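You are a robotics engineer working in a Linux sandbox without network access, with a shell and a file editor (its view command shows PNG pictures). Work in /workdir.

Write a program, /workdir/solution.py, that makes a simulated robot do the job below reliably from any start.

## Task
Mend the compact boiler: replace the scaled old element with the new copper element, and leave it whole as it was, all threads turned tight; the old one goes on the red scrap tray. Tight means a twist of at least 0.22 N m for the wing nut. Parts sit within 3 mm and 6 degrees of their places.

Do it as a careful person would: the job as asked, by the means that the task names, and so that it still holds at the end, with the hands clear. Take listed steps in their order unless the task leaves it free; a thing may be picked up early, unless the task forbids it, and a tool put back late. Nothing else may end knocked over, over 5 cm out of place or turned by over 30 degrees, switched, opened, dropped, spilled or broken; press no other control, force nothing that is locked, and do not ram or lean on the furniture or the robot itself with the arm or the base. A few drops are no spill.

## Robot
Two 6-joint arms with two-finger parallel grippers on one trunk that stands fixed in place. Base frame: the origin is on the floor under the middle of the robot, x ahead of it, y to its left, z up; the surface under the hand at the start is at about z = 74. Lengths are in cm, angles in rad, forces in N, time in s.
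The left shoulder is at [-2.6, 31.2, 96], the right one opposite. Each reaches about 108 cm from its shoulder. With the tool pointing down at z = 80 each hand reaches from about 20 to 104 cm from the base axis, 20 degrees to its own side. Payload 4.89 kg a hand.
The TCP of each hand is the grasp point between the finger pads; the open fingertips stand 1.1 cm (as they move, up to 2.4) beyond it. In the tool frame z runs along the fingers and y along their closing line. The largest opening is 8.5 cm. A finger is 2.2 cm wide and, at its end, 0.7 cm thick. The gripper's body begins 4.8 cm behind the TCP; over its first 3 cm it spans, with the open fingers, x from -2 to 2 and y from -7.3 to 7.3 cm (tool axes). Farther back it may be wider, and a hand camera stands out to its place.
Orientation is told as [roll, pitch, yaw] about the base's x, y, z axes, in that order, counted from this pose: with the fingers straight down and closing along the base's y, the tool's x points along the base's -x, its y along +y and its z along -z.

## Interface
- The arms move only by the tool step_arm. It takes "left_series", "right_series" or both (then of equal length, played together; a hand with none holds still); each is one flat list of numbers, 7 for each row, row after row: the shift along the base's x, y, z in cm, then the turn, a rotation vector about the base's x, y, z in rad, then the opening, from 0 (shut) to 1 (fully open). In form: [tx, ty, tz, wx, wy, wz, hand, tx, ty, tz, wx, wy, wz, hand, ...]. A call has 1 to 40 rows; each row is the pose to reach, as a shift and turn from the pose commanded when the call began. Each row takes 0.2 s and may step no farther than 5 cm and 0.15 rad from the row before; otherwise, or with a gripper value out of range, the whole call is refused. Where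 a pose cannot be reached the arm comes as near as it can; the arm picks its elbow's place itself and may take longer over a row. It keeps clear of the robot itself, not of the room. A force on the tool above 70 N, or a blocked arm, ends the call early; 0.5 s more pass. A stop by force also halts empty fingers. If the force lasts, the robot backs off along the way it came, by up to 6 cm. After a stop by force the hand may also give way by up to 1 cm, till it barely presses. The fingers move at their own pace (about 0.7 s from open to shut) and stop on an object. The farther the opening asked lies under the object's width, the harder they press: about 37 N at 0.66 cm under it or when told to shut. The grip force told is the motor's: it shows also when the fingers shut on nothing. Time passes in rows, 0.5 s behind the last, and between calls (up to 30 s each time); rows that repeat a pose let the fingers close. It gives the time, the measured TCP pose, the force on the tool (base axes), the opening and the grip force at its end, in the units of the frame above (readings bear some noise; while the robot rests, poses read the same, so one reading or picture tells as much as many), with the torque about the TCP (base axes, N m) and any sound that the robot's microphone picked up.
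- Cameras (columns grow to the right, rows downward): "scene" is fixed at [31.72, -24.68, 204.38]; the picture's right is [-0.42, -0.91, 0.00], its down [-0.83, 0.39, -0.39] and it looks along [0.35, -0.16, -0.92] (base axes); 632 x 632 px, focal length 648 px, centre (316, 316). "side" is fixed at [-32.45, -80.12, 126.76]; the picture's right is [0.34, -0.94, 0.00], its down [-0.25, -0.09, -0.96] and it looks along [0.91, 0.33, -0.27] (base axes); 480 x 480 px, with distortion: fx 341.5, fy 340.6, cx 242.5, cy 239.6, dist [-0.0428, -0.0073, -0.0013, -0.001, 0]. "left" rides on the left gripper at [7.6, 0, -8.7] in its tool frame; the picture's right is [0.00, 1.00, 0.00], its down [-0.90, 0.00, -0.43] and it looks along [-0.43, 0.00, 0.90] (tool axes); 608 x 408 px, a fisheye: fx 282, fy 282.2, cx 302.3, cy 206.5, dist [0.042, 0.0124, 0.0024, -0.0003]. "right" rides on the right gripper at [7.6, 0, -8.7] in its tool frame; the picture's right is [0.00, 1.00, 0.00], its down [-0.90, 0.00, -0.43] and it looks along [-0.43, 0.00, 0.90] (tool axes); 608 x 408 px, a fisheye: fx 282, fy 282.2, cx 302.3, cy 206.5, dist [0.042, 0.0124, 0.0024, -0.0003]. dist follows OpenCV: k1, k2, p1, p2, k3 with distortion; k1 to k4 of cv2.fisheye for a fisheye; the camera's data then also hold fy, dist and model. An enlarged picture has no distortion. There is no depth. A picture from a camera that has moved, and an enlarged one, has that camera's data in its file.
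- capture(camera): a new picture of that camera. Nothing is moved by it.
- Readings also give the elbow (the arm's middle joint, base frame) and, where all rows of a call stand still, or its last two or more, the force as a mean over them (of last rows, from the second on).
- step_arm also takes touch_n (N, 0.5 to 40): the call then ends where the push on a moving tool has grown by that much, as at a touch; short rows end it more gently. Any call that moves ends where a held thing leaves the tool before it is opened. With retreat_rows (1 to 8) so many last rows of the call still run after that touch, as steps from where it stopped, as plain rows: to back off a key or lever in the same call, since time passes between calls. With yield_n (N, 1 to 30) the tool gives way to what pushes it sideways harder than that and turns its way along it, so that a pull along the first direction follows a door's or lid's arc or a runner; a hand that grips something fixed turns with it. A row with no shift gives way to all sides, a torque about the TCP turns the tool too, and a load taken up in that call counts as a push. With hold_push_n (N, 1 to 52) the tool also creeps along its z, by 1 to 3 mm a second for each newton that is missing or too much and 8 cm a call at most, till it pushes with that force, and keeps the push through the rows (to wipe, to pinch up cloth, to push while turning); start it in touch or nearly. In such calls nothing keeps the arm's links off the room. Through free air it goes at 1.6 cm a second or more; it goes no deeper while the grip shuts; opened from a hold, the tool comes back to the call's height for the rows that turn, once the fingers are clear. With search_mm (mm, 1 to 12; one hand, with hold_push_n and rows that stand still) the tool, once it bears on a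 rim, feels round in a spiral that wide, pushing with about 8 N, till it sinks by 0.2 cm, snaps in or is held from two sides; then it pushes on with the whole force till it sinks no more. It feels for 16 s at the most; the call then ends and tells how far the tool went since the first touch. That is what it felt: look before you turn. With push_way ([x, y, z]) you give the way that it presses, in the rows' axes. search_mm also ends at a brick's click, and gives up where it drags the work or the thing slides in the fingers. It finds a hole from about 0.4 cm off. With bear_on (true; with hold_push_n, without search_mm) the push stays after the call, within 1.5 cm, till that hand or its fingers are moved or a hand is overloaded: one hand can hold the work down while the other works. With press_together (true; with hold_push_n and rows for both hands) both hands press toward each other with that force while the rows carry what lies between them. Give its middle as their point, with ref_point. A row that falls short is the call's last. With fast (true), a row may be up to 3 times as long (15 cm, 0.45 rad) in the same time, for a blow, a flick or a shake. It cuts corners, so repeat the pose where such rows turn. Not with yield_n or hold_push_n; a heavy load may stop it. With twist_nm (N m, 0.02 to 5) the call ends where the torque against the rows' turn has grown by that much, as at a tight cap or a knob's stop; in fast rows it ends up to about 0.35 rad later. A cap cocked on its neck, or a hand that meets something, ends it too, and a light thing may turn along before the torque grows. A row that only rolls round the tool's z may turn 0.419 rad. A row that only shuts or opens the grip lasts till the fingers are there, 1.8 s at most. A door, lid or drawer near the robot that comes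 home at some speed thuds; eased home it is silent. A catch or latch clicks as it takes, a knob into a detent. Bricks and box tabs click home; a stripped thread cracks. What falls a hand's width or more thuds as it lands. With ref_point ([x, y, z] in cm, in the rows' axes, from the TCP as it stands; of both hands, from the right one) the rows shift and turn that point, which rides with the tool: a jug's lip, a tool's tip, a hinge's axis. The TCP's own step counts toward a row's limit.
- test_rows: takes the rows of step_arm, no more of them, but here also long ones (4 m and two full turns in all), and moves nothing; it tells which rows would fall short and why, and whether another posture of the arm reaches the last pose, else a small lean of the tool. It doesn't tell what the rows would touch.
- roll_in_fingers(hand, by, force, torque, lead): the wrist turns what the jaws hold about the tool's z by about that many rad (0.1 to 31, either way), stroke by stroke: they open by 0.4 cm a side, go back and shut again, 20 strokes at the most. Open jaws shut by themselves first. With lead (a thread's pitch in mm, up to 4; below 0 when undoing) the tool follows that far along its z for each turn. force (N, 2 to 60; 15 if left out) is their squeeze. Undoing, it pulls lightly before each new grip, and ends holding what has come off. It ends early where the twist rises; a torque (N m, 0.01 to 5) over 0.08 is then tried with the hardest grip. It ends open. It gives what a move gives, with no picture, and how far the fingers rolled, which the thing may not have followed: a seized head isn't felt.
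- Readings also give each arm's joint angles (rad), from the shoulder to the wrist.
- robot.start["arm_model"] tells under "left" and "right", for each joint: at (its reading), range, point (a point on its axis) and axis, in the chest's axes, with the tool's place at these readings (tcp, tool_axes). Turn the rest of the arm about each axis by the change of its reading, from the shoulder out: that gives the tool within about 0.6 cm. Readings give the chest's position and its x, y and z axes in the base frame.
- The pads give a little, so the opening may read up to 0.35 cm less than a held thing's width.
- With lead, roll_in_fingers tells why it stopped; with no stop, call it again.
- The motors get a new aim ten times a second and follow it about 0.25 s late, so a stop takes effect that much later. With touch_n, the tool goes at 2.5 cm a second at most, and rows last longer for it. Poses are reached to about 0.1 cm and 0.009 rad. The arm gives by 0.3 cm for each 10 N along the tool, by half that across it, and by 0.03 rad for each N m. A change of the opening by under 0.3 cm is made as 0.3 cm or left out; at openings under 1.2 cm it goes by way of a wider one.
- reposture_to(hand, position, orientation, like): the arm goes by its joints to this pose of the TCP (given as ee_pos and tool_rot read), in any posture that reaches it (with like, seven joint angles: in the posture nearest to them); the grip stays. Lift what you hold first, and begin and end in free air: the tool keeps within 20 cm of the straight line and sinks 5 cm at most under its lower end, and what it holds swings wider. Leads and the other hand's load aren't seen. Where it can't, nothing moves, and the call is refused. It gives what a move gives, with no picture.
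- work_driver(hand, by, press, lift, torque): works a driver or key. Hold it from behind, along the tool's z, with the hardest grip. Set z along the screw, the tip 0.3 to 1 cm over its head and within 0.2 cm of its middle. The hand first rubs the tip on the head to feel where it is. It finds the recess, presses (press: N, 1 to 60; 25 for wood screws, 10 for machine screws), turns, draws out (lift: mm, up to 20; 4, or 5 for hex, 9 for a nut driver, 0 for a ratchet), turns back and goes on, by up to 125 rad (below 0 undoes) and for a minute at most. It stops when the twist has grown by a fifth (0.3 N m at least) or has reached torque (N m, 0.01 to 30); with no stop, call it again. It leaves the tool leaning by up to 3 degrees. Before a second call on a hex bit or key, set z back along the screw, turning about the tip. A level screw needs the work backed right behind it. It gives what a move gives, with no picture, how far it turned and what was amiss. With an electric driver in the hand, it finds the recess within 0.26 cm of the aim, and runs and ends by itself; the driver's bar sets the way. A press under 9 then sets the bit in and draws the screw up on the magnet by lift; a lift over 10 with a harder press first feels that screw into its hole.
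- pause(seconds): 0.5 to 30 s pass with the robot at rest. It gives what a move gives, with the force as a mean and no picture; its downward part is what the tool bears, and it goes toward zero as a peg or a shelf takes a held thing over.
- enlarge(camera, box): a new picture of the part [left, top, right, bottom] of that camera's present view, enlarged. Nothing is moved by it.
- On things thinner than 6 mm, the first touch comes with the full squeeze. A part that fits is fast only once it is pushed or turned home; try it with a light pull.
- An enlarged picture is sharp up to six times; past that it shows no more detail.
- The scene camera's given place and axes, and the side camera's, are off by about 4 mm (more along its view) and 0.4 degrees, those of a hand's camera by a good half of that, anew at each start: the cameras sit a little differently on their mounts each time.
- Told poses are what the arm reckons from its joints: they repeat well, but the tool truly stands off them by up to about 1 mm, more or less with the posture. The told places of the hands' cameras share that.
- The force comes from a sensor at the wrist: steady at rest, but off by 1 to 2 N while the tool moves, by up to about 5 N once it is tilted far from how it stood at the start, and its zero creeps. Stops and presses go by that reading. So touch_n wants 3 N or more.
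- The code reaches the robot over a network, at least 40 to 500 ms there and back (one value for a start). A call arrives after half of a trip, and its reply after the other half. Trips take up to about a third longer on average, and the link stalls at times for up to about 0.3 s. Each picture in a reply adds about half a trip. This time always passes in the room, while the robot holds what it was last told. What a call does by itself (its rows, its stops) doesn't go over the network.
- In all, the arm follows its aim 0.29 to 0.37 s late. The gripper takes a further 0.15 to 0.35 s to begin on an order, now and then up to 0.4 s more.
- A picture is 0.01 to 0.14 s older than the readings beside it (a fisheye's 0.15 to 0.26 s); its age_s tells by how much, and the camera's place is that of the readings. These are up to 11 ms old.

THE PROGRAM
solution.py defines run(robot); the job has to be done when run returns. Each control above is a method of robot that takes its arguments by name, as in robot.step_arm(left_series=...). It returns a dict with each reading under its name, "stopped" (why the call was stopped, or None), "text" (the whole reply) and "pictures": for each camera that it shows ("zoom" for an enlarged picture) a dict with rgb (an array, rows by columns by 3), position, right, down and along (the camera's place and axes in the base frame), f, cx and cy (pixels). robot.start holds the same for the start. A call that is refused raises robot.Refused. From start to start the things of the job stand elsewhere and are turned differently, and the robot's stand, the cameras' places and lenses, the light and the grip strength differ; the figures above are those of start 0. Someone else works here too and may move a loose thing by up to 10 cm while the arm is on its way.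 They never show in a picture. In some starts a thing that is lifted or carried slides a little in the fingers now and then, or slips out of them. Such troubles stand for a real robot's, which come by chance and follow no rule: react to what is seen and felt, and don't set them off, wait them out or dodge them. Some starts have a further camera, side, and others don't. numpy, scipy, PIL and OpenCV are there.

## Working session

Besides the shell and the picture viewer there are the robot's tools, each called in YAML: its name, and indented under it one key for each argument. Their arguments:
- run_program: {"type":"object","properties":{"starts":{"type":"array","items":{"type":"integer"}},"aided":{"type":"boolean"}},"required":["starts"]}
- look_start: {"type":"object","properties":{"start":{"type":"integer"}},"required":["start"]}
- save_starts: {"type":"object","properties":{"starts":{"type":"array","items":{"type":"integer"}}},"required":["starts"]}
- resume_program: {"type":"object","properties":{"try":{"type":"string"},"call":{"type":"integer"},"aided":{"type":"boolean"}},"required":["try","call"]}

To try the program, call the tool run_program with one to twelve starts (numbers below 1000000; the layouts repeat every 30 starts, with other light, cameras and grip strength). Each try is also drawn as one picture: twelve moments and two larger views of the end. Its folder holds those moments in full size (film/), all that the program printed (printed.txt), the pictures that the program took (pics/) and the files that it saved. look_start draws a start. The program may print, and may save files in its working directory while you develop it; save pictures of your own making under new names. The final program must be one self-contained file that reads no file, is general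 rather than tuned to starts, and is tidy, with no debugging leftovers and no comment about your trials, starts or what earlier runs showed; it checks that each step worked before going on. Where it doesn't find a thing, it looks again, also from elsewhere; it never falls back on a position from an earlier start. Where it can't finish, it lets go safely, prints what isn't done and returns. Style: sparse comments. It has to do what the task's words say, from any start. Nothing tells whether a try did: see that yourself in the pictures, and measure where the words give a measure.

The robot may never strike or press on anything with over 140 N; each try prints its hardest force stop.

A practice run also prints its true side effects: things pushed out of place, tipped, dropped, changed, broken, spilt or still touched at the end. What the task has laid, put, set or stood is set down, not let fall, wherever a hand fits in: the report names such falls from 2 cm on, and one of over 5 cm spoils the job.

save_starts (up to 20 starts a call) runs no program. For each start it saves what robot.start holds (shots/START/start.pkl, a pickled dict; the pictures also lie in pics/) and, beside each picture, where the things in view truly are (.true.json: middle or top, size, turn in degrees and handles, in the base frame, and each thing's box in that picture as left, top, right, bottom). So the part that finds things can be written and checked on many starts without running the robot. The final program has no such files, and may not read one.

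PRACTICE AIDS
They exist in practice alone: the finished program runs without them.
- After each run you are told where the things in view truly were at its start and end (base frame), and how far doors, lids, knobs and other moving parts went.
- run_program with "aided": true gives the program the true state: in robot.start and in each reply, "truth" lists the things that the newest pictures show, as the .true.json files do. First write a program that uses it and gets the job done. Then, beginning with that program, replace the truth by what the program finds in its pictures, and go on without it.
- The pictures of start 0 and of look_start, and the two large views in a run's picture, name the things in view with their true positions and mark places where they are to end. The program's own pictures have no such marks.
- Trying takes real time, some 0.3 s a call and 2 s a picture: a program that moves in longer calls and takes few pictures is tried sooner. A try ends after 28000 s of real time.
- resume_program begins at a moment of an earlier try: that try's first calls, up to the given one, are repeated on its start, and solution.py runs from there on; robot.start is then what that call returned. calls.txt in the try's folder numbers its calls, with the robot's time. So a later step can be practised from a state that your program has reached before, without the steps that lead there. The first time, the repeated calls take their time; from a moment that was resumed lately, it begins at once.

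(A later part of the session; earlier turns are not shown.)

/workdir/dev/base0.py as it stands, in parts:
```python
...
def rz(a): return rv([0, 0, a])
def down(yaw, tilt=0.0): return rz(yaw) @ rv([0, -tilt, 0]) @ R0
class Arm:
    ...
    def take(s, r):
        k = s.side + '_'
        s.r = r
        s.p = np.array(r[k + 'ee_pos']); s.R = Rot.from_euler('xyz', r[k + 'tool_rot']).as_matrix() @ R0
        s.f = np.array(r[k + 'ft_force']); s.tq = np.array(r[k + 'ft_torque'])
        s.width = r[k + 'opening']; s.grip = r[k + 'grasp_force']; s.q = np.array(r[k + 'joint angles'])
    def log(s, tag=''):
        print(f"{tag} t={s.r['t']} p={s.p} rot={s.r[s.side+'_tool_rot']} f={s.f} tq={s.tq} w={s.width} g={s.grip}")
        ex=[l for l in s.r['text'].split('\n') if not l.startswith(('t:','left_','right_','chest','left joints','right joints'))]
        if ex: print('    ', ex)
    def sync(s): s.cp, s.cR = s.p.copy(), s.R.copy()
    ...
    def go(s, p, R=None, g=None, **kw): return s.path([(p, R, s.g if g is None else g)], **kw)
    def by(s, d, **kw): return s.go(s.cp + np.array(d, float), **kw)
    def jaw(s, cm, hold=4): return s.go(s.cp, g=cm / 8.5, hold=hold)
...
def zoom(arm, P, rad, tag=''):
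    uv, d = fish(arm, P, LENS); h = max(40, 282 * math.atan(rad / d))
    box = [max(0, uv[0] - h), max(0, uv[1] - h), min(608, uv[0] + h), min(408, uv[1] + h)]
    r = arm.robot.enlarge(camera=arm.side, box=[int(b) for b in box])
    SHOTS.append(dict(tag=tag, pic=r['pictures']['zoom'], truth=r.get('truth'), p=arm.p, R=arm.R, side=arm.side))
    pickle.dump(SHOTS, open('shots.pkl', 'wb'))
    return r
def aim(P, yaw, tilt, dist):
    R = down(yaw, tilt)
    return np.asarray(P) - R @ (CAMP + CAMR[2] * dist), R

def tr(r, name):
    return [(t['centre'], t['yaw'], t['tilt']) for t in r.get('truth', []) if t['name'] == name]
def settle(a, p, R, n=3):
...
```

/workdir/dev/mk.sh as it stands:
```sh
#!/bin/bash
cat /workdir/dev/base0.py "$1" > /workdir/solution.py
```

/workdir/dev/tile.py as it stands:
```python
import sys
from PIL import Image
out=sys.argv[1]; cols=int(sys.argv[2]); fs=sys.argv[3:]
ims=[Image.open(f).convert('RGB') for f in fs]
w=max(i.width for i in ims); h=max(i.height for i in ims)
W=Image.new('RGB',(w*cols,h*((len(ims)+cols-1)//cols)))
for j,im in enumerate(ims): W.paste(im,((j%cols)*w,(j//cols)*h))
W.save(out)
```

```bash
cd /workdir; head -n 42 runs/006_start8/printed.txt | cut -c1-170; python3 dev/tile.py /tmp/a.png 2 $(ls runs/006_start8/pics/*zoom.png | tail -2)
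```

```text
   settle [ 0.047 -0.056 -0.02 ] [0.005 0.005 0.005]
   settle [-0.073  0.104 -0.01 ] [-0.002 -0.002  0.   ]
   settle [ 0.057 -0.036 -0.01 ] [-0.002 -0.     0.   ]
   settle [-0.003 -0.016 -0.03 ] [-0.002 -0.     0.   ]
   settle [-0.013 -0.016  0.04 ] [0.007 0.    0.   ]
   settle [-0.003  0.014  0.01 ] [-0.002 -0.     0.   ]
at nut t=41.0 p=[79.72 32.98 94.19] rot=[0.002, 0.0, 0.04] f=[-1.3 -0.9  0.3] tq=[ 0.14 -0.17  0.03] w=4.59 g=0.0
grip t=43.3 p=[79.73 32.87 94.21] rot=[-0.004, 0.0, 0.04] f=[-0.3 -3.5  0.6] tq=[-0.26 -0.06  0.09] w=3.57 g=46.3
turn t=45.2 p=[79.73 32.87 94.2 ] rot=[-0.004, 0.0, 0.082] f=[-0.2 -2.6  0.2] tq=[-0.27 -0.07  0.03] w=3.57 g=46.7
([79.7, 33.0, 92.2], -85.0, 0)
turn t=46.7 p=[79.73 32.87 94.19] rot=[-0.002, 0.0, 0.121] f=[-0.5 -2.2 -0.1] tq=[-0.31 -0.07  0.06] w=3.57 g=47.1
([79.7, 33.0, 92.2], -83.0, 0)
turn t=48.2 p=[79.73 32.88 94.18] rot=[-0.001, 0.0, 0.16] f=[-0.2 -3.8 -0.5] tq=[ 0.05 -0.1  -0.01] w=3.57 g=46.7
([79.7, 33.0, 92.2], -81.0, 0)
turn t=49.8 p=[79.73 32.88 94.18] rot=[-0.002, 0.0, 0.2] f=[ 0.4 -5.3 -0.5] tq=[-0.09 -0.06 -0.03] w=3.57 g=47.1
([79.7, 33.0, 92.2], -78.0, 0)
turn t=51.3 p=[79.73 32.89 94.18] rot=[-0.002, 0.0, 0.244] f=[ 0.  -4.6  0. ] tq=[-0.17 -0.09 -0.03] w=3.57 g=47.1
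([79.7, 33.0, 92.2], -76.0, 0)
turn t=52.8 p=[79.73 32.89 94.18] rot=[-0.002, 0.0, 0.279] f=[-0.2 -4.6 -0.4] tq=[ 0.08 -0.05 -0.02] w=3.57 g=46.9
([79.7, 33.0, 92.2], -74.0, 0)
turn t=54.3 p=[79.73 32.9  94.19] rot=[-0.002, 0.0, 0.323] f=[ 0.5 -4.1 -0.4] tq=[-0.21 -0.01 -0.01] w=3.57 g=46.7
([79.7, 33.0, 92.2], -71.0, 0)
turn t=55.9 p=[79.73 32.9  94.19] rot=[-0.003, 0.0, 0.36] f=[-0.6 -4.3 -0.7] tq=[-0.18 -0.12 -0.02] w=3.57 g=46.9
([79.7, 33.0, 92.2], -69.0, 0)
turn t=58.2 p=[79.7  32.92 94.19] rot=[-0.003, 0.0, 1.007] f=[-2.4 -0.8 -0.7] tq=[-0.07 -0.39 -0.02] w=3.57 g=46.9
([79.7, 33.0, 92.2], -32.0, 0)
turn t=60.5 p=[79.67 32.93 94.2 ] rot=[0.0, 0.002, 1.668] f=[-5.6 -0.3 -0.1] tq=[ 0.12 -0.36 -0.04] w=3.57 g=47.3
([79.7, 33.0, 92.2], 6.0, 0)
turn t=62.9 p=[79.63 32.93 94.22] rot=[0.002, 0.002, 2.314] f=[-4.5  0.6 -0.6] tq=[-0.08 -0.14 -0.04] w=3.57 g=46.6
([79.7, 33.0, 92.2], 43.0, 0)
turn t=65.2 p=[79.62 32.9  94.23] rot=[0.004, 0.0, 2.964] f=[-3.7 -2.3  0. ] tq=[-0.01 -0.08 -0.02] w=3.57 g=47.2
([79.7, 33.0, 92.2], 80.0, 0)
grip t=70.4 p=[79.7  32.88 94.29] rot=[0.007, 0.0, 3.122] f=[ 0.3 -4.8  0.3] tq=[ 0.09 -0.05  0.  ] w=3.6 g=46.9
turned t=74.3 p=[79.7  32.88 94.28] rot=[0.005, 0.002, 2.955] f=[-0.1 -4.3  1.4] tq=[-0.17 -0.1  -0.04] w=3.6 g=46.9
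0 ([79.7, 33.0, 92.2], 70.0, 0)
pull t=75.9 p=[79.7  32.89 94.28] rot=[0.005, 0.0, 2.955] f=[ 0.5 -4.5 -2.5] tq=[-0.19 -0.14 -0.03] w=3.6 g=46.3
0 ([79.7, 33.0, 92.2], 70.0, 0)
grip t=84.0 p=[79.73 32.91 94.24] rot=[0.009, 0.0, 3.121] f=[-1.2 -1.9  2.4] tq=[-0.01 -0.13  0.02] w=3.51 g=46.7
turned t=87.8 p=[79.54 32.94 94.19] rot=[0.002, -0.003, 2.964] f=[-6.7 -2.2  0.9] tq=[ 0.06  0.14 -0.05] w=1.59 g=46.5
1 ([79.7, 33.0, 92.2], 12.0, 0)
pull t=89.5 p=[79.55 32.94 94.19] rot=[0.002, -0.003, 2.964] f=[-5.8 -1.  -1. ] tq=[ 0.02  0.14 -0.05] w=1.59 g=46.6
1 ([79.7, 33.0, 92.2], 12.0, 0)
```

View /tmp/a.png

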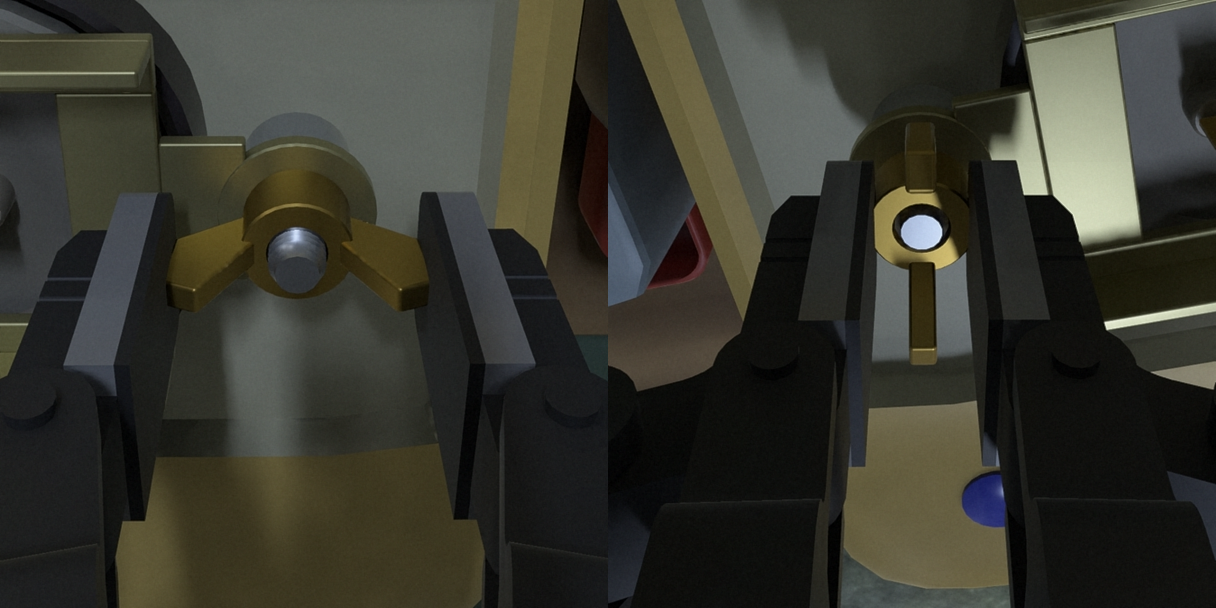

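```bash
cd /workdir/dev && cat >> base0.py <<'E'
def play(a, rows, **kw):
    flat = []; last = np.zeros(3)
    for p, R, g in rows:
        w = Rot.from_matrix(R @ a.cR.T).as_rotvec(); n = np.linalg.norm(w)
        if n > 1e-6:
            w2 = w * (1 - 2 * math.pi / n)
            if np.linalg.norm(w2 - last) < np.linalg.norm(w - last): w = w2
        last = w
        flat += [*(p - a.cp), *w, g]
    a.take(a.robot.step_arm(**{a.side + '_series': [float(x) for x in flat]}, **kw))
    a.cp, a.cR, a.g = rows[-1]
    if a.r['stopped'] or 'out of reach' in a.r['text']: a.sync()
def roll(p0, p1, y0, y1, g, step=0.4):
    n = math.ceil(abs(y1 - y0) / step)
    return [(p0 + (p1 - p0) * i / n, down(y0 + (y1 - y0) * i / n), g) for i in range(1, n + 1)]
UP = np.array([0, 0, 1.0])
E
cat > e5.py <<'E'
def undo(L,W,yaw,y,z0=93.95):
    OP=4.4/8.5
    a0=yaw-math.pi/2; a1=a0+math.pi
    L.go(W(0,y,99),down(a0),g=OP)
    settle(L,W(0,y,95.5),down(a0)); settle(L,W(0,y,z0),down(a0),1); L.log('at nut')
    p=W(0,y,z0)
    for k in range(30):
        rows=[]
        if k: rows+=[(p,down(a1),0)]*2+[(p,down(a1),OP)]+roll(p,p,a1,a0,OP)+[(p,down(a0),OP)]*2
        rows+=[(p,down(a0),0)]
        q=p+UP*0.0625
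        rows+=roll(p,q,a0,a1,0,0.4 if k else 0.2)+[(q+UP*0.25,down(a1),0)]*3
        play(L,rows); p=q
        L.log(f'{k} z={p[2]:.2f}'); print('    ',tr(L.r,'wing nut'))
        if L.f[2]>-2.5: break
    return p
def run(robot):
    L=Arm(robot,'left'); Rr=Arm(robot,'right')
    C=np.array([80.03,25.2,0]); yaw=math.radians(2.3); B=rz(yaw)
    W=lambda x,y,z: C+B@np.array([x,y,z])
    Rr.go([40,-35,115])
    robot.capture(camera='left')
    settle(L,W(0,0,99),down(yaw)); L.jaw(5.5,hold=0); L.go(W(0,0,95.6),step=1); L.jaw(0,hold=0); L.log('knob')
    for i in range(4): L.by([0,0,0.25]); L.log('pull'); print(tr(L.r,'stem thermostat'))
    L.go(W(0,0,105),step=1); L.log('out'); print(tr(L.r,'stem thermostat'))
    zoom(L,L.p-UP*4,8,'thermo_hand')
    L.go(W(-10.4,-33.2,105)); settle(L,W(-10.4,-33.2,94.8),down(yaw))
    zoom(L,W(-10.4,-33.2,84),3,'tube')
    L.go(W(-10.4,-33.2,84),step=0.5,touch_n=4); L.log('in tube'); print(tr(L.r,'stem thermostat'))
    L.jaw(5.5,hold=0); L.go(W(-10.4,-33.2,100),g=1); print(tr(L.r,'stem thermostat'))
    p,R=aim(W(-10.4,-33.2,84),yaw,0.3,20); L.go(p,R); zoom(L,W(-10.4,-33.2,84),6,'thermo_tube')
    L.go(W(-5,-20,104),down(yaw))
    p,R=aim(W(0,0,92),yaw,0,22); L.go(p,R); zoom(L,W(0,0,92),11,'nothermo')
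    undo(L,W,yaw,7.8)
    L.by([0,0,2],step=0.5); L.log('lifted'); print(tr(L.r,'wing nut'))
    zoom(L,L.p-UP*2,4,'nut_hand')
E
./mk.sh e5.py
```

```text
(no output)
```

resume_program:
  try: "003_start8"
  call: 12
  aided: true

```text
start 8: the program ran to its end; ended at 172 s after 50 calls; force stops 0; side effects: sh nut0 is still touched; picture: runs/007_start8/film.png
truly, at the start (base frame, cm): new copper element middle [90.1, -2.5, 81.3], turned 27.0 degrees; service cover middle [80.0, 25.2, 93.6], turned -88.0 degrees; red scrap tray top [78.9, 51.6, 75.6], turned -88.0 degrees; scrap tray middle [78.9, 51.6, 76.7], turned -88.0 degrees; compact boiler middle [81.0, 25.2, 83.9], turned -88.0 degrees
truly, at the end (base frame, cm): oval gasket middle [80.0, 25.2, 90.0], turned -88.0 degrees; new copper element middle [90.1, -2.4, 81.3], turned 27.0 degrees; clamp frame middle [80.0, 25.2, 91.5], turned -88.0 degrees; wing nut middle [79.7, 33.1, 95.1], turned -87.0 degrees; wing nut middle [80.4, 17.4, 92.2], turned -88.0 degrees; stem thermostat middle [71.1, -8.2, 80.6], turned -87.0 degrees; service cover middle [78.0, 51.7, 82.4], turned -88.0 degrees; scaled old element middle [80.0, 25.2, 87.1], turned -88.0 degrees; compact boiler middle [81.0, 25.3, 83.9], turned -88.0 degrees; repair board middle [78.8, 25.1, 79.7], turned -88.0 degrees; scrap tray middle [78.9, 51.7, 76.7], turned -88.0 degrees
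0.03  0.  ] w=4.35 g=0.0
0 z=94.01 t=88.2 p=[79.71 32.74 94.02] rot=[0.005, 0.011, 1.614] f=[ 0.1 -5.6 -4.1] tq=[-0.13 -0.23 -0.04] w=1.47 g=47.2
     [([79.7, 33.0, 92.2], 93.0, 0), ([80.4, 17.4, 92.2], -88.0, 0)]
1 z=94.08 t=95.6 p=[79.69 32.81 94.12] rot=[0.004, 0.011, 1.614] f=[ 0.7 -5.1 -4.6] tq=[-0.06 -0.17 -0.03] w=1.47 g=47.3
     [([79.7, 33.0, 92.3], -87.0, 0), ([80.4, 17.4, 92.2], -88.0, 0)]
2 z=94.14 t=103.0 p=[79.69 32.77 94.16] rot=[0.007, 0.013, 1.617] f=[ 2.4 -5.5 -3.8] tq=[-0.02 -0.13 -0.03] w=1.47 g=47.1
     [([79.7, 33.0, 92.3], 93.0, 0), ([80.4, 17.4, 92.2], -88.0, 0)]
3 z=94.20 t=110.2 p=[79.7  32.83 94.28] rot=[0.005, 0.01, 1.616] f=[ 1.4 -5.  -3.9] tq=[-0.19 -0.22 -0.04] w=1.47 g=46.5
     [([79.7, 33.0, 92.4], -87.0, 0), ([80.4, 17.4, 92.2], -88.0, 0)]
4 z=94.26 t=117.7 p=[79.71 32.81 94.3 ] rot=[0.005, 0.012, 1.614] f=[ 1.9 -5.8 -3.9] tq=[ 0.02 -0.1  -0.03] w=1.47 g=46.4
     [([79.7, 33.0, 92.5], 94.0, 0), ([80.4, 17.4, 92.2], -88.0, 0)]
5 z=94.33 t=124.9 p=[79.68 32.84 94.35] rot=[0.005, 0.012, 1.616] f=[ 1.8 -5.5 -4.4] tq=[-0.02 -0.16 -0.03] w=1.47 g=47.1
     [([79.7, 33.0, 92.5], -86.0, 0), ([80.4, 17.4, 92.2], -88.0, 0)]
6 z=94.39 t=132.4 p=[79.71 32.77 94.43] rot=[0.007, 0.009, 1.616] f=[-0.3 -4.9 -3.7] tq=[-0.2  -0.16 -0.04] w=1.47 g=47.1
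     [([79.7, 33.0, 92.6], 93.0, 0), ([80.4, 17.4, 92.2], -88.0, 0)]
7 z=94.45 t=140.0 p=[79.69 32.85 94.45] rot=[0.007, 0.01, 1.62] f=[ 0.7 -3.  -4. ] tq=[ 0.05 -0.11 -0.02] w=1.47 g=46.8
     [([79.7, 33.0, 92.7], -86.0, 0), ([80.4, 17.4, 92.2], -88.0, 0)]
8 z=94.51 t=147.6 p=[79.71 32.89 94.51] rot=[0.009, 0.01, 1.62] f=[ 1.2 -2.9 -3.9] tq=[ 0.01 -0.01 -0.04] w=1.47 g=46.3
     [([79.7, 33.0, 92.7], 94.0, 0), ([80.4, 17.4, 92.2], -88.0, 0)]
9 z=94.58 t=154.8 p=[79.71 32.91 94.55] rot=[0.009, 0.009, 1.616] f=[ 1.  -2.9 -4.2] tq=[ 0.   -0.1  -0.02] w=1.47 g=46.9
     [([79.7, 33.0, 92.8], -86.0, 0), ([80.4, 17.4, 92.2], -88.0, 0)]
10 z=94.64 t=162.4 p=[79.72 32.87 94.62] rot=[0.007, 0.01, 1.614] f=[ 0.6 -2.7 -4. ] tq=[-0.02 -0.16 -0.02] w=1.47 g=46.5
     [([79.7, 33.0, 92.8], 93.0, 0), ([80.4, 17.4, 92.2], -88.0, 0)]
11 z=94.70 t=169.8 p=[79.67 32.94 94.91] rot=[0.005, 0.01, 1.613] f=[-1.2 -2.8 -1.8] tq=[-0.04 -0.16  0.  ] w=1.47 g=47.1
     [([79.7, 33.1, 93.1], -87.0, 0), ([80.4, 17.4, 92.2], -88.0, 0)]
lifted t=171.7 p=[79.68 33.   96.94] rot=[0.005, 0.007, 1.609] f=[-0.4 -0.3 -0.9] tq=[ 0.03 -0.04 -0.03] w=1.47 g=46.2
[([79.7, 33.1, 95.2], -87.0, 0), ([80.4, 17.4, 92.2], -88.0, 0)]
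```

```bash
cd /workdir; d=$(ls -d runs/* | tail -1); grep -v settle $d/printed.txt | cut -c1-150
```

```text
knob t=39.7 p=[79.98 25.08 95.62] rot=[-0.002, -0.007, 0.04] f=[-0.2 -5.5  0. ] tq=[ 0.08 -0.15  0.01] w=3.99 g=46.6
pull t=41.0 p=[79.98 25.08 95.62] rot=[-0.002, -0.007, 0.04] f=[ 0.5 -3.4 -3.9] tq=[ 0.04 -0.14  0.  ] w=3.99 g=46.8
[([80.0, 25.2, 90.2], -88.0, 0)]
pull t=42.4 p=[79.98 25.08 95.62] rot=[-0.002, -0.007, 0.04] f=[ 0.8 -3.5 -7.8] tq=[ 0.02 -0.19  0.  ] w=3.99 g=46.7
[([80.0, 25.2, 90.2], -88.0, 0)]
pull t=43.8 p=[79.98 25.08 95.62] rot=[-0.002, -0.005, 0.04] f=[  1.7  -3.6 -13.3] tq=[ 0.02 -0.27  0.  ] w=3.99 g=46.4
[([80.0, 25.2, 90.2], -88.0, 0)]
pull t=45.1 p=[79.98 25.09 95.62] rot=[-0.003, -0.005, 0.038] f=[  2.3  -3.6 -17.5] tq=[-0.02 -0.28 -0.04] w=3.99 g=46.7
[([80.0, 25.2, 90.2], -88.0, 0)]
out t=48.0 p=[ 79.96  25.18 104.94] rot=[0.0, -0.007, 0.04] f=[-1.  -0.3 -1.3] tq=[ 0.06 -0.13  0.01] w=3.99 g=47.3
     ['heard: pop']
[([80.0, 25.3, 99.6], -87.0, 0)]
in tube t=61.5 p=[71.   -8.35 85.96] rot=[0.005, -0.005, 0.042] f=[-0.7 -0.1  0.7] tq=[ 0.   -0.12  0.01] w=3.99 g=46.8
     ["stopped in row 20 (left hand): the force on the tool changed by as much as was asked; the commanded pose now lies on the row's line, as far alo
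[([71.1, -8.2, 80.6], -87.0, 0)]
[([71.1, -8.2, 80.6], -87.0, 0)]
at nut t=82.6 p=[79.71 32.97 93.95] rot=[0.005, 0.008, -1.532] f=[-0.3 -0.4  0. ] tq=[ 0.05 -0.03  0.  ] w=4.35 g=0.0
0 z=94.01 t=88.2 p=[79.71 32.74 94.02] rot=[0.005, 0.011, 1.614] f=[ 0.1 -5.6 -4.1] tq=[-0.13 -0.23 -0.04] w=1.47 g=47.2
     [([79.7, 33.0, 92.2], 93.0, 0), ([80.4, 17.4, 92.2], -88.0, 0)]
1 z=94.08 t=95.6 p=[79.69 32.81 94.12] rot=[0.004, 0.011, 1.614] f=[ 0.7 -5.1 -4.6] tq=[-0.06 -0.17 -0.03] w=1.47 g=47.3
     [([79.7, 33.0, 92.3], -87.0, 0), ([80.4, 17.4, 92.2], -88.0, 0)]
2 z=94.14 t=103.0 p=[79.69 32.77 94.16] rot=[0.007, 0.013, 1.617] f=[ 2.4 -5.5 -3.8] tq=[-0.02 -0.13 -0.03] w=1.47 g=47.1
     [([79.7, 33.0, 92.3], 93.0, 0), ([80.4, 17.4, 92.2], -88.0, 0)]
3 z=94.20 t=110.2 p=[79.7  32.83 94.28] rot=[0.005, 0.01, 1.616] f=[ 1.4 -5.  -3.9] tq=[-0.19 -0.22 -0.04] w=1.47 g=46.5
     [([79.7, 33.0, 92.4], -87.0, 0), ([80.4, 17.4, 92.2], -88.0, 0)]
4 z=94.26 t=117.7 p=[79.71 32.81 94.3 ] rot=[0.005, 0.012, 1.614] f=[ 1.9 -5.8 -3.9] tq=[ 0.02 -0.1  -0.03] w=1.47 g=46.4
     [([79.7, 33.0, 92.5], 94.0, 0), ([80.4, 17.4, 92.2], -88.0, 0)]
5 z=94.33 t=124.9 p=[79.68 32.84 94.35] rot=[0.005, 0.012, 1.616] f=[ 1.8 -5.5 -4.4] tq=[-0.02 -0.16 -0.03] w=1.47 g=47.1
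     [([79.7, 33.0, 92.5], -86.0, 0), ([80.4, 17.4, 92.2], -88.0, 0)]
6 z=94.39 t=132.4 p=[79.71 32.77 94.43] rot=[0.007, 0.009, 1.616] f=[-0.3 -4.9 -3.7] tq=[-0.2  -0.16 -0.04] w=1.47 g=47.1
     [([79.7, 33.0, 92.6], 93.0, 0), ([80.4, 17.4, 92.2], -88.0, 0)]
7 z=94.45 t=140.0 p=[79.69 32.85 94.45] rot=[0.007, 0.01, 1.62] f=[ 0.7 -3.  -4. ] tq=[ 0.05 -0.11 -0.02] w=1.47 g=46.8
     [([79.7, 33.0, 92.7], -86.0, 0), ([80.4, 17.4, 92.2], -88.0, 0)]
8 z=94.51 t=147.6 p=[79.71 32.89 94.51] rot=[0.009, 0.01, 1.62] f=[ 1.2 -2.9 -3.9] tq=[ 0.01 -0.01 -0.04] w=1.47 g=46.3
     [([79.7, 33.0, 92.7], 94.0, 0), ([80.4, 17.4, 92.2], -88.0, 0)]
9 z=94.58 t=154.8 p=[79.71 32.91 94.55] rot=[0.009, 0.009, 1.616] f=[ 1.  -2.9 -4.2] tq=[ 0.   -0.1  -0.02] w=1.47 g=46.9
     [([79.7, 33.0, 92.8], -86.0, 0), ([80.4, 17.4, 92.2], -88.0, 0)]
10 z=94.64 t=162.4 p=[79.72 32.87 94.62] rot=[0.007, 0.01, 1.614] f=[ 0.6 -2.7 -4. ] tq=[-0.02 -0.16 -0.02] w=1.47 g=46.5
     [([79.7, 33.0, 92.8], 93.0, 0), ([80.4, 17.4, 92.2], -88.0, 0)]
11 z=94.70 t=169.8 p=[79.67 32.94 94.91] rot=[0.005, 0.01, 1.613] f=[-1.2 -2.8 -1.8] tq=[-0.04 -0.16  0.  ] w=1.47 g=47.1
     [([79.7, 33.1, 93.1], -87.0, 0), ([80.4, 17.4, 92.2], -88.0, 0)]
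lifted t=171.7 p=[79.68 33.   96.94] rot=[0.005, 0.007, 1.609] f=[-0.4 -0.3 -0.9] tq=[ 0.03 -0.04 -0.03] w=1.47 g=46.2
[([79.7, 33.1, 95.2], -87.0, 0), ([80.4, 17.4, 92.2], -88.0, 0)]
```

```bash
cd /workdir; python3 dev/tile.py /tmp/a.png 3 $(ls runs/007_start8/pics/*zoom.png | tail -5); tail -3 runs/007_start8/calls.txt
```

```text
60 169.8 s step_arm
61 171.7 s step_arm
62 172.0 s enlarge
```

View /tmp/a.png

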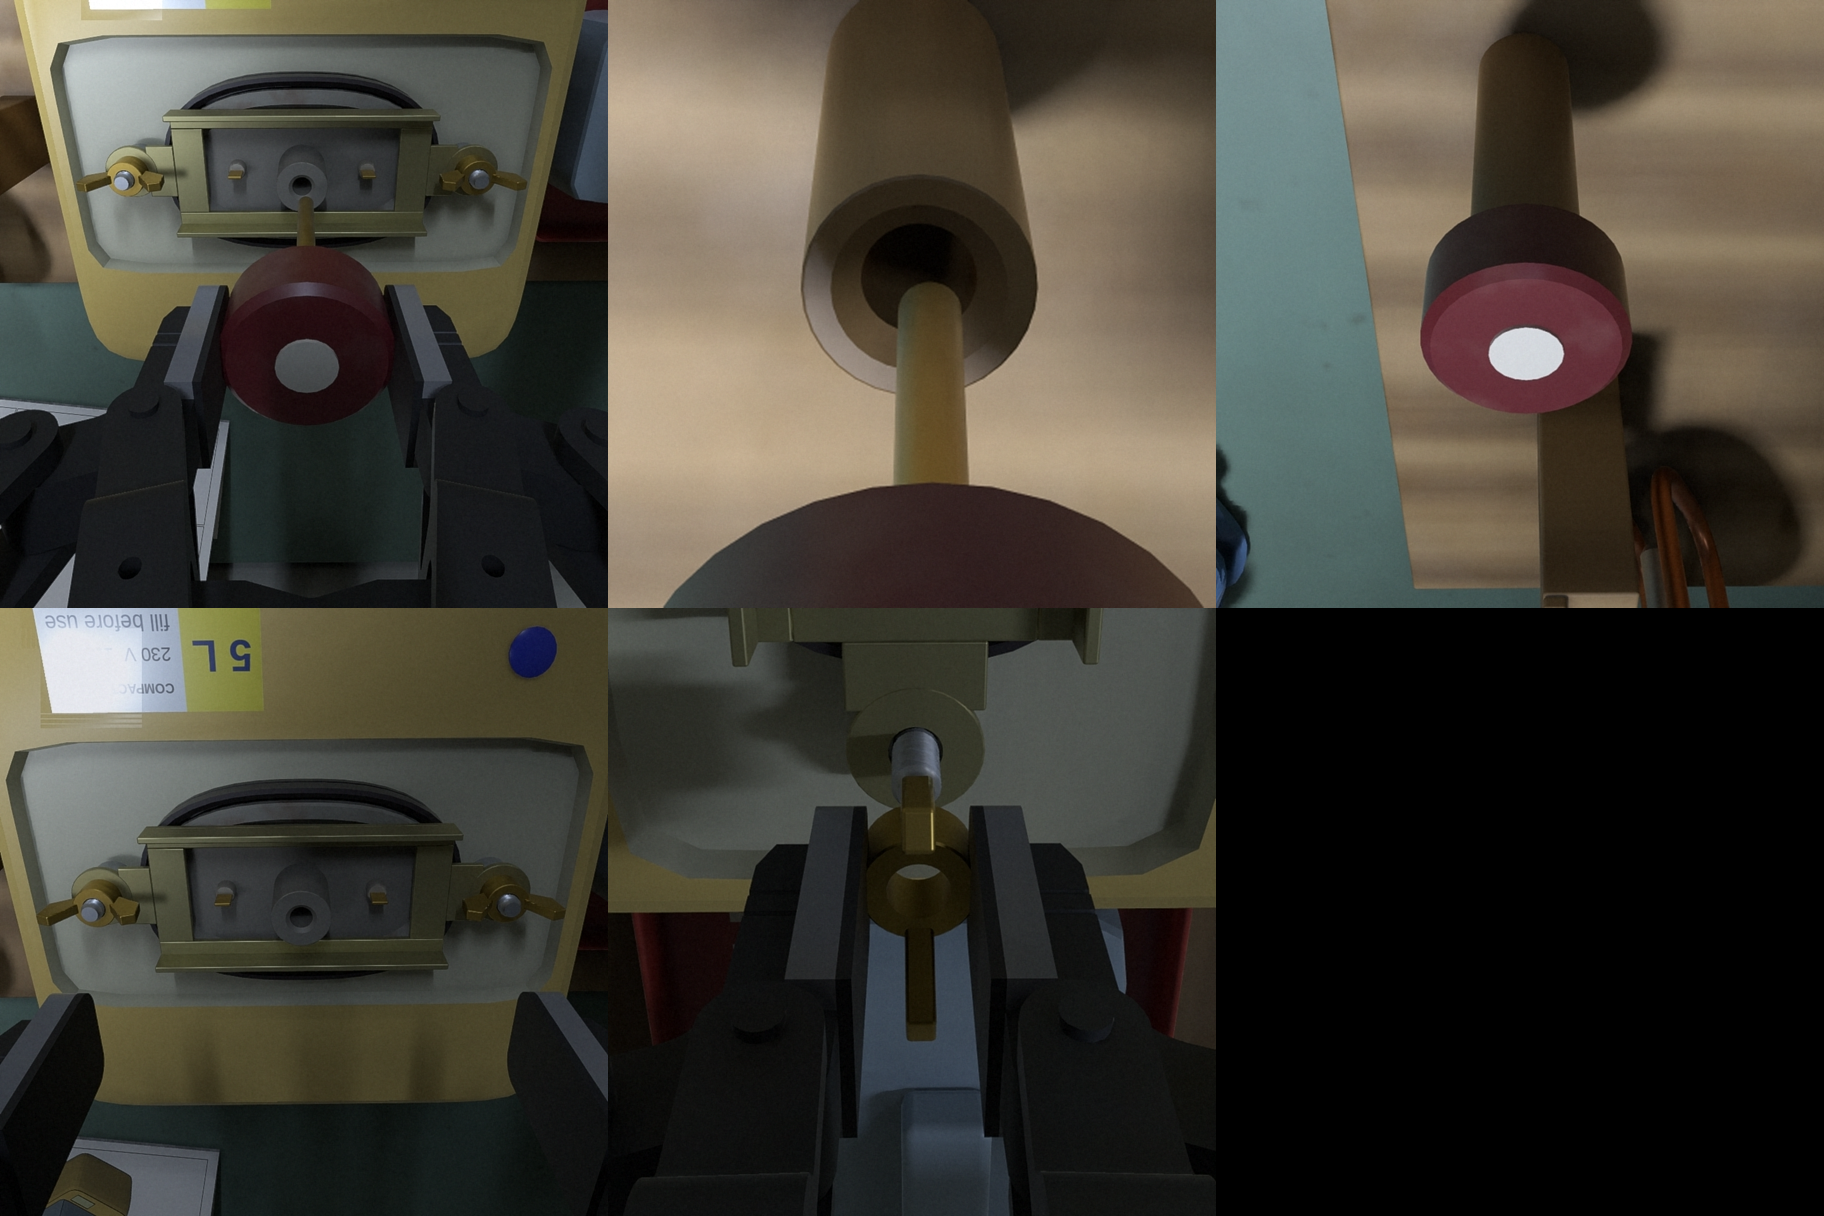

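```bash
cd /workdir/dev && cat > e6.py <<'E'
def run(robot):
    L=Arm(robot,'left')
    C=np.array([80.03,25.2,0]); yaw=math.radians(2.3); B=rz(yaw)
    W=lambda x,y,z: C+B@np.array([x,y,z])
    robot.capture(camera='left')
    OP=4.4/8.5
    a0=yaw-math.pi/2; a1=a0+math.pi
    P=lambda z: np.array([79.70,32.89,z])
    L.go(P(96.0),down(a1)); L.log('above'); print(tr(L.r,'wing nut'))
    L.go(P(94.0),step=0.1,touch_n=4); L.log('touch'); print(tr(L.r,'wing nut'))
    L.by([0,0,-0.2],hold=2); L.log('press'); print(tr(L.r,'wing nut'))
    p=L.cp.copy()
    for j in range(4):
        q=p-UP*0.0156
        play(L,roll(p,q,a1-j*math.pi/4,a1-(j+1)*math.pi/4,0,0.2)); p=q; L.log('q'); print(tr(L.r,'wing nut'))
    L.by([0,0,0.55],hold=2); L.log('pulltest'); print(tr(L.r,'wing nut'))
    p=P(L.p[2]); 
    for k in range(10):
        rows=[(p,down(a0),0)]*2+[(p,down(a0),OP)]+roll(p,p,a0,a1,OP)+[(p,down(a1),OP)]*2+[(p,down(a1),0)]
        q=p-UP*0.0625
        rows+=roll(p,q,a1,a0,0)
        play(L,rows); p=q
        L.log(f'{k} z={p[2]:.2f}'); print('    ',tr(L.r,'wing nut'))
    play(L,[(p,down(a0),OP)]+roll(p,p,a0,a1+0.6,OP)+roll(p,p,a1+0.6,a1,OP)+[(p,down(a1),OP)]*2+[(p,down(a1),0)])
    a=a1
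    for k in range(60):
        q=p-UP*0.0625*0.1/math.pi
        play(L,[(q,down(a-0.1),0)]); p=q; a-=0.1
        L.log(f'{a:.2f}'); print('    ',tr(L.r,'wing nut')[0])
        if abs(L.tq[2])>0.9 or 'crack' in L.r['text'] or a<-2.6: break
E
./mk.sh e6.py
```

```text
(no output)
```

resume_program:
  try: "007_start8"
  call: 62
  aided: true

```text
start 8: the program ran to its end; ended at 312 s after 63 calls; force stops 0; side effects: sh nut0 is still touched; picture: runs/008_start8/film.png
truly, at the start (base frame, cm): new copper element middle [90.1, -2.5, 81.3], turned 27.0 degrees; service cover middle [80.0, 25.2, 93.6], turned -88.0 degrees; red scrap tray top [78.9, 51.6, 75.6], turned -88.0 degrees; scrap tray middle [78.9, 51.6, 76.7], turned -88.0 degrees; compact boiler middle [81.0, 25.2, 83.9], turned -88.0 degrees
truly, at the end (base frame, cm): oval gasket middle [80.1, 25.2, 90.0], turned -88.0 degrees; new copper element middle [90.1, -2.4, 81.3], turned 27.0 degrees; clamp frame middle [80.1, 25.2, 91.5], turned -88.0 degrees; wing nut middle [79.7, 33.0, 92.2], turned -124.0 degrees; wing nut middle [80.4, 17.4, 92.2], turned -88.0 degrees; stem thermostat middle [71.1, -8.2, 80.6], turned -87.0 degrees; service cover middle [78.0, 51.7, 82.4], turned -88.0 degrees; scaled old element middle [80.1, 25.2, 87.1], turned -88.0 degrees; compact boiler middle [81.0, 25.3, 83.9], turned -88.0 degrees; repair board middle [78.8, 25.1, 79.7], turned -88.0 degrees; scrap tray middle [78.9, 51.7, 76.7], turned -88.0 degrees
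0, 0)
-1.19 t=295.6 p=[79.73 32.94 93.97] rot=[0.002, -0.002, -1.182] f=[-1.9 -1.1 -2.9] tq=[ 0.12 -0.17  0.05] w=1.47 g=46.8
     ([79.7, 33.0, 92.2], -67.0, 0)
-1.29 t=296.6 p=[79.73 32.94 93.97] rot=[0.002, -0.002, -1.285] f=[-1.3 -0.7 -3.7] tq=[ 0.09 -0.1   0.04] w=1.47 g=46.8
     ([79.7, 33.0, 92.2], -73.0, 0)
-1.39 t=297.8 p=[79.73 32.94 93.97] rot=[0.002, -0.002, -1.381] f=[-1.5 -0.9 -2.9] tq=[ 0.2  -0.07  0.05] w=1.47 g=46.5
     ([79.7, 33.0, 92.2], -79.0, 0)
-1.49 t=298.9 p=[79.73 32.94 93.97] rot=[0.0, -0.002, -1.48] f=[-1.1 -1.2 -3.2] tq=[ 0.15 -0.1   0.11] w=1.47 g=46.6
     ([79.7, 33.0, 92.2], -84.0, 0)
-1.59 t=300.0 p=[79.73 32.94 93.97] rot=[0.0, -0.002, -1.574] f=[-1.3 -1.  -3.2] tq=[ 0.09 -0.12  0.18] w=1.47 g=47.0
     ([79.7, 33.0, 92.2], -90.0, 0)
-1.69 t=301.1 p=[79.74 32.95 93.97] rot=[-0.002, -0.001, -1.677] f=[-1.1 -0.6 -3.4] tq=[ 0.03 -0.07  0.25] w=1.47 g=46.9
     ([79.7, 33.0, 92.2], -94.0, 0)
-1.79 t=302.2 p=[79.74 32.95 93.98] rot=[-0.002, -0.002, -1.777] f=[-1.  -0.7 -3.4] tq=[ 0.05 -0.05  0.34] w=1.53 g=46.8
     ([79.7, 33.0, 92.2], -98.0, 0)
-1.89 t=303.4 p=[79.74 32.95 93.99] rot=[0.002, -0.002, -1.873] f=[-1.3 -1.1 -3. ] tq=[ 0.14 -0.01  0.37] w=1.53 g=47.1
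     ([79.7, 33.0, 92.2], -102.0, 0)
-1.99 t=304.4 p=[79.75 32.96 94.  ] rot=[0.0, -0.002, -1.972] f=[-1.4 -0.8 -3. ] tq=[ 0.12 -0.14  0.34] w=1.56 g=46.7
     ([79.7, 33.0, 92.2], -102.0, 0)
-2.09 t=305.6 p=[79.76 32.97 94.01] rot=[0.0, -0.002, -2.074] f=[-1.  -0.5 -0.5] tq=[ 0.11 -0.07  0.24] w=1.59 g=47.0
     ([79.7, 33.0, 92.2], -102.0, 0)
-2.19 t=306.7 p=[79.76 32.97 94.02] rot=[0.0, -0.002, -2.18] f=[-1.  -0.2 -0.7] tq=[ 0.05 -0.1   0.18] w=1.59 g=47.1
     ([79.7, 33.0, 92.2], -102.0, 0)
-2.29 t=307.8 p=[79.76 32.96 94.03] rot=[0.002, -0.002, -2.27] f=[-1.4 -0.9 -0.5] tq=[-0.06 -0.11  0.46] w=1.59 g=46.6
     ([79.7, 33.0, 92.2], -103.0, 0)
-2.39 t=308.9 p=[79.76 32.96 94.03] rot=[0.002, -0.002, -2.365] f=[-0.9 -0.3 -0.7] tq=[ 0.01 -0.16  0.58] w=1.59 g=46.3
     ([79.7, 33.0, 92.2], -108.0, 0)
-2.49 t=310.1 p=[79.76 32.96 94.03] rot=[0.003, -0.002, -2.464] f=[-0.6 -1.1 -0.7] tq=[ 0.36 -0.08  0.6 ] w=1.59 g=47.4
     ([79.7, 33.0, 92.2], -113.0, 0)
-2.59 t=311.1 p=[79.76 32.96 94.03] rot=[0.003, -0.001, -2.559] f=[-1.5 -2.1  0. ] tq=[ 0.07 -0.09  0.72] w=1.59 g=47.1
     ([79.7, 33.0, 92.2], -118.0, 0)
-2.69 t=312.3 p=[79.76 32.96 94.03] rot=[0.003, -0.004, -2.655] f=[-1.4 -1.4  0. ] tq=[ 0.45 -0.17  0.82] w=1.59 g=46.9
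     ([79.7, 33.0, 92.2], -123.0, 0)
```

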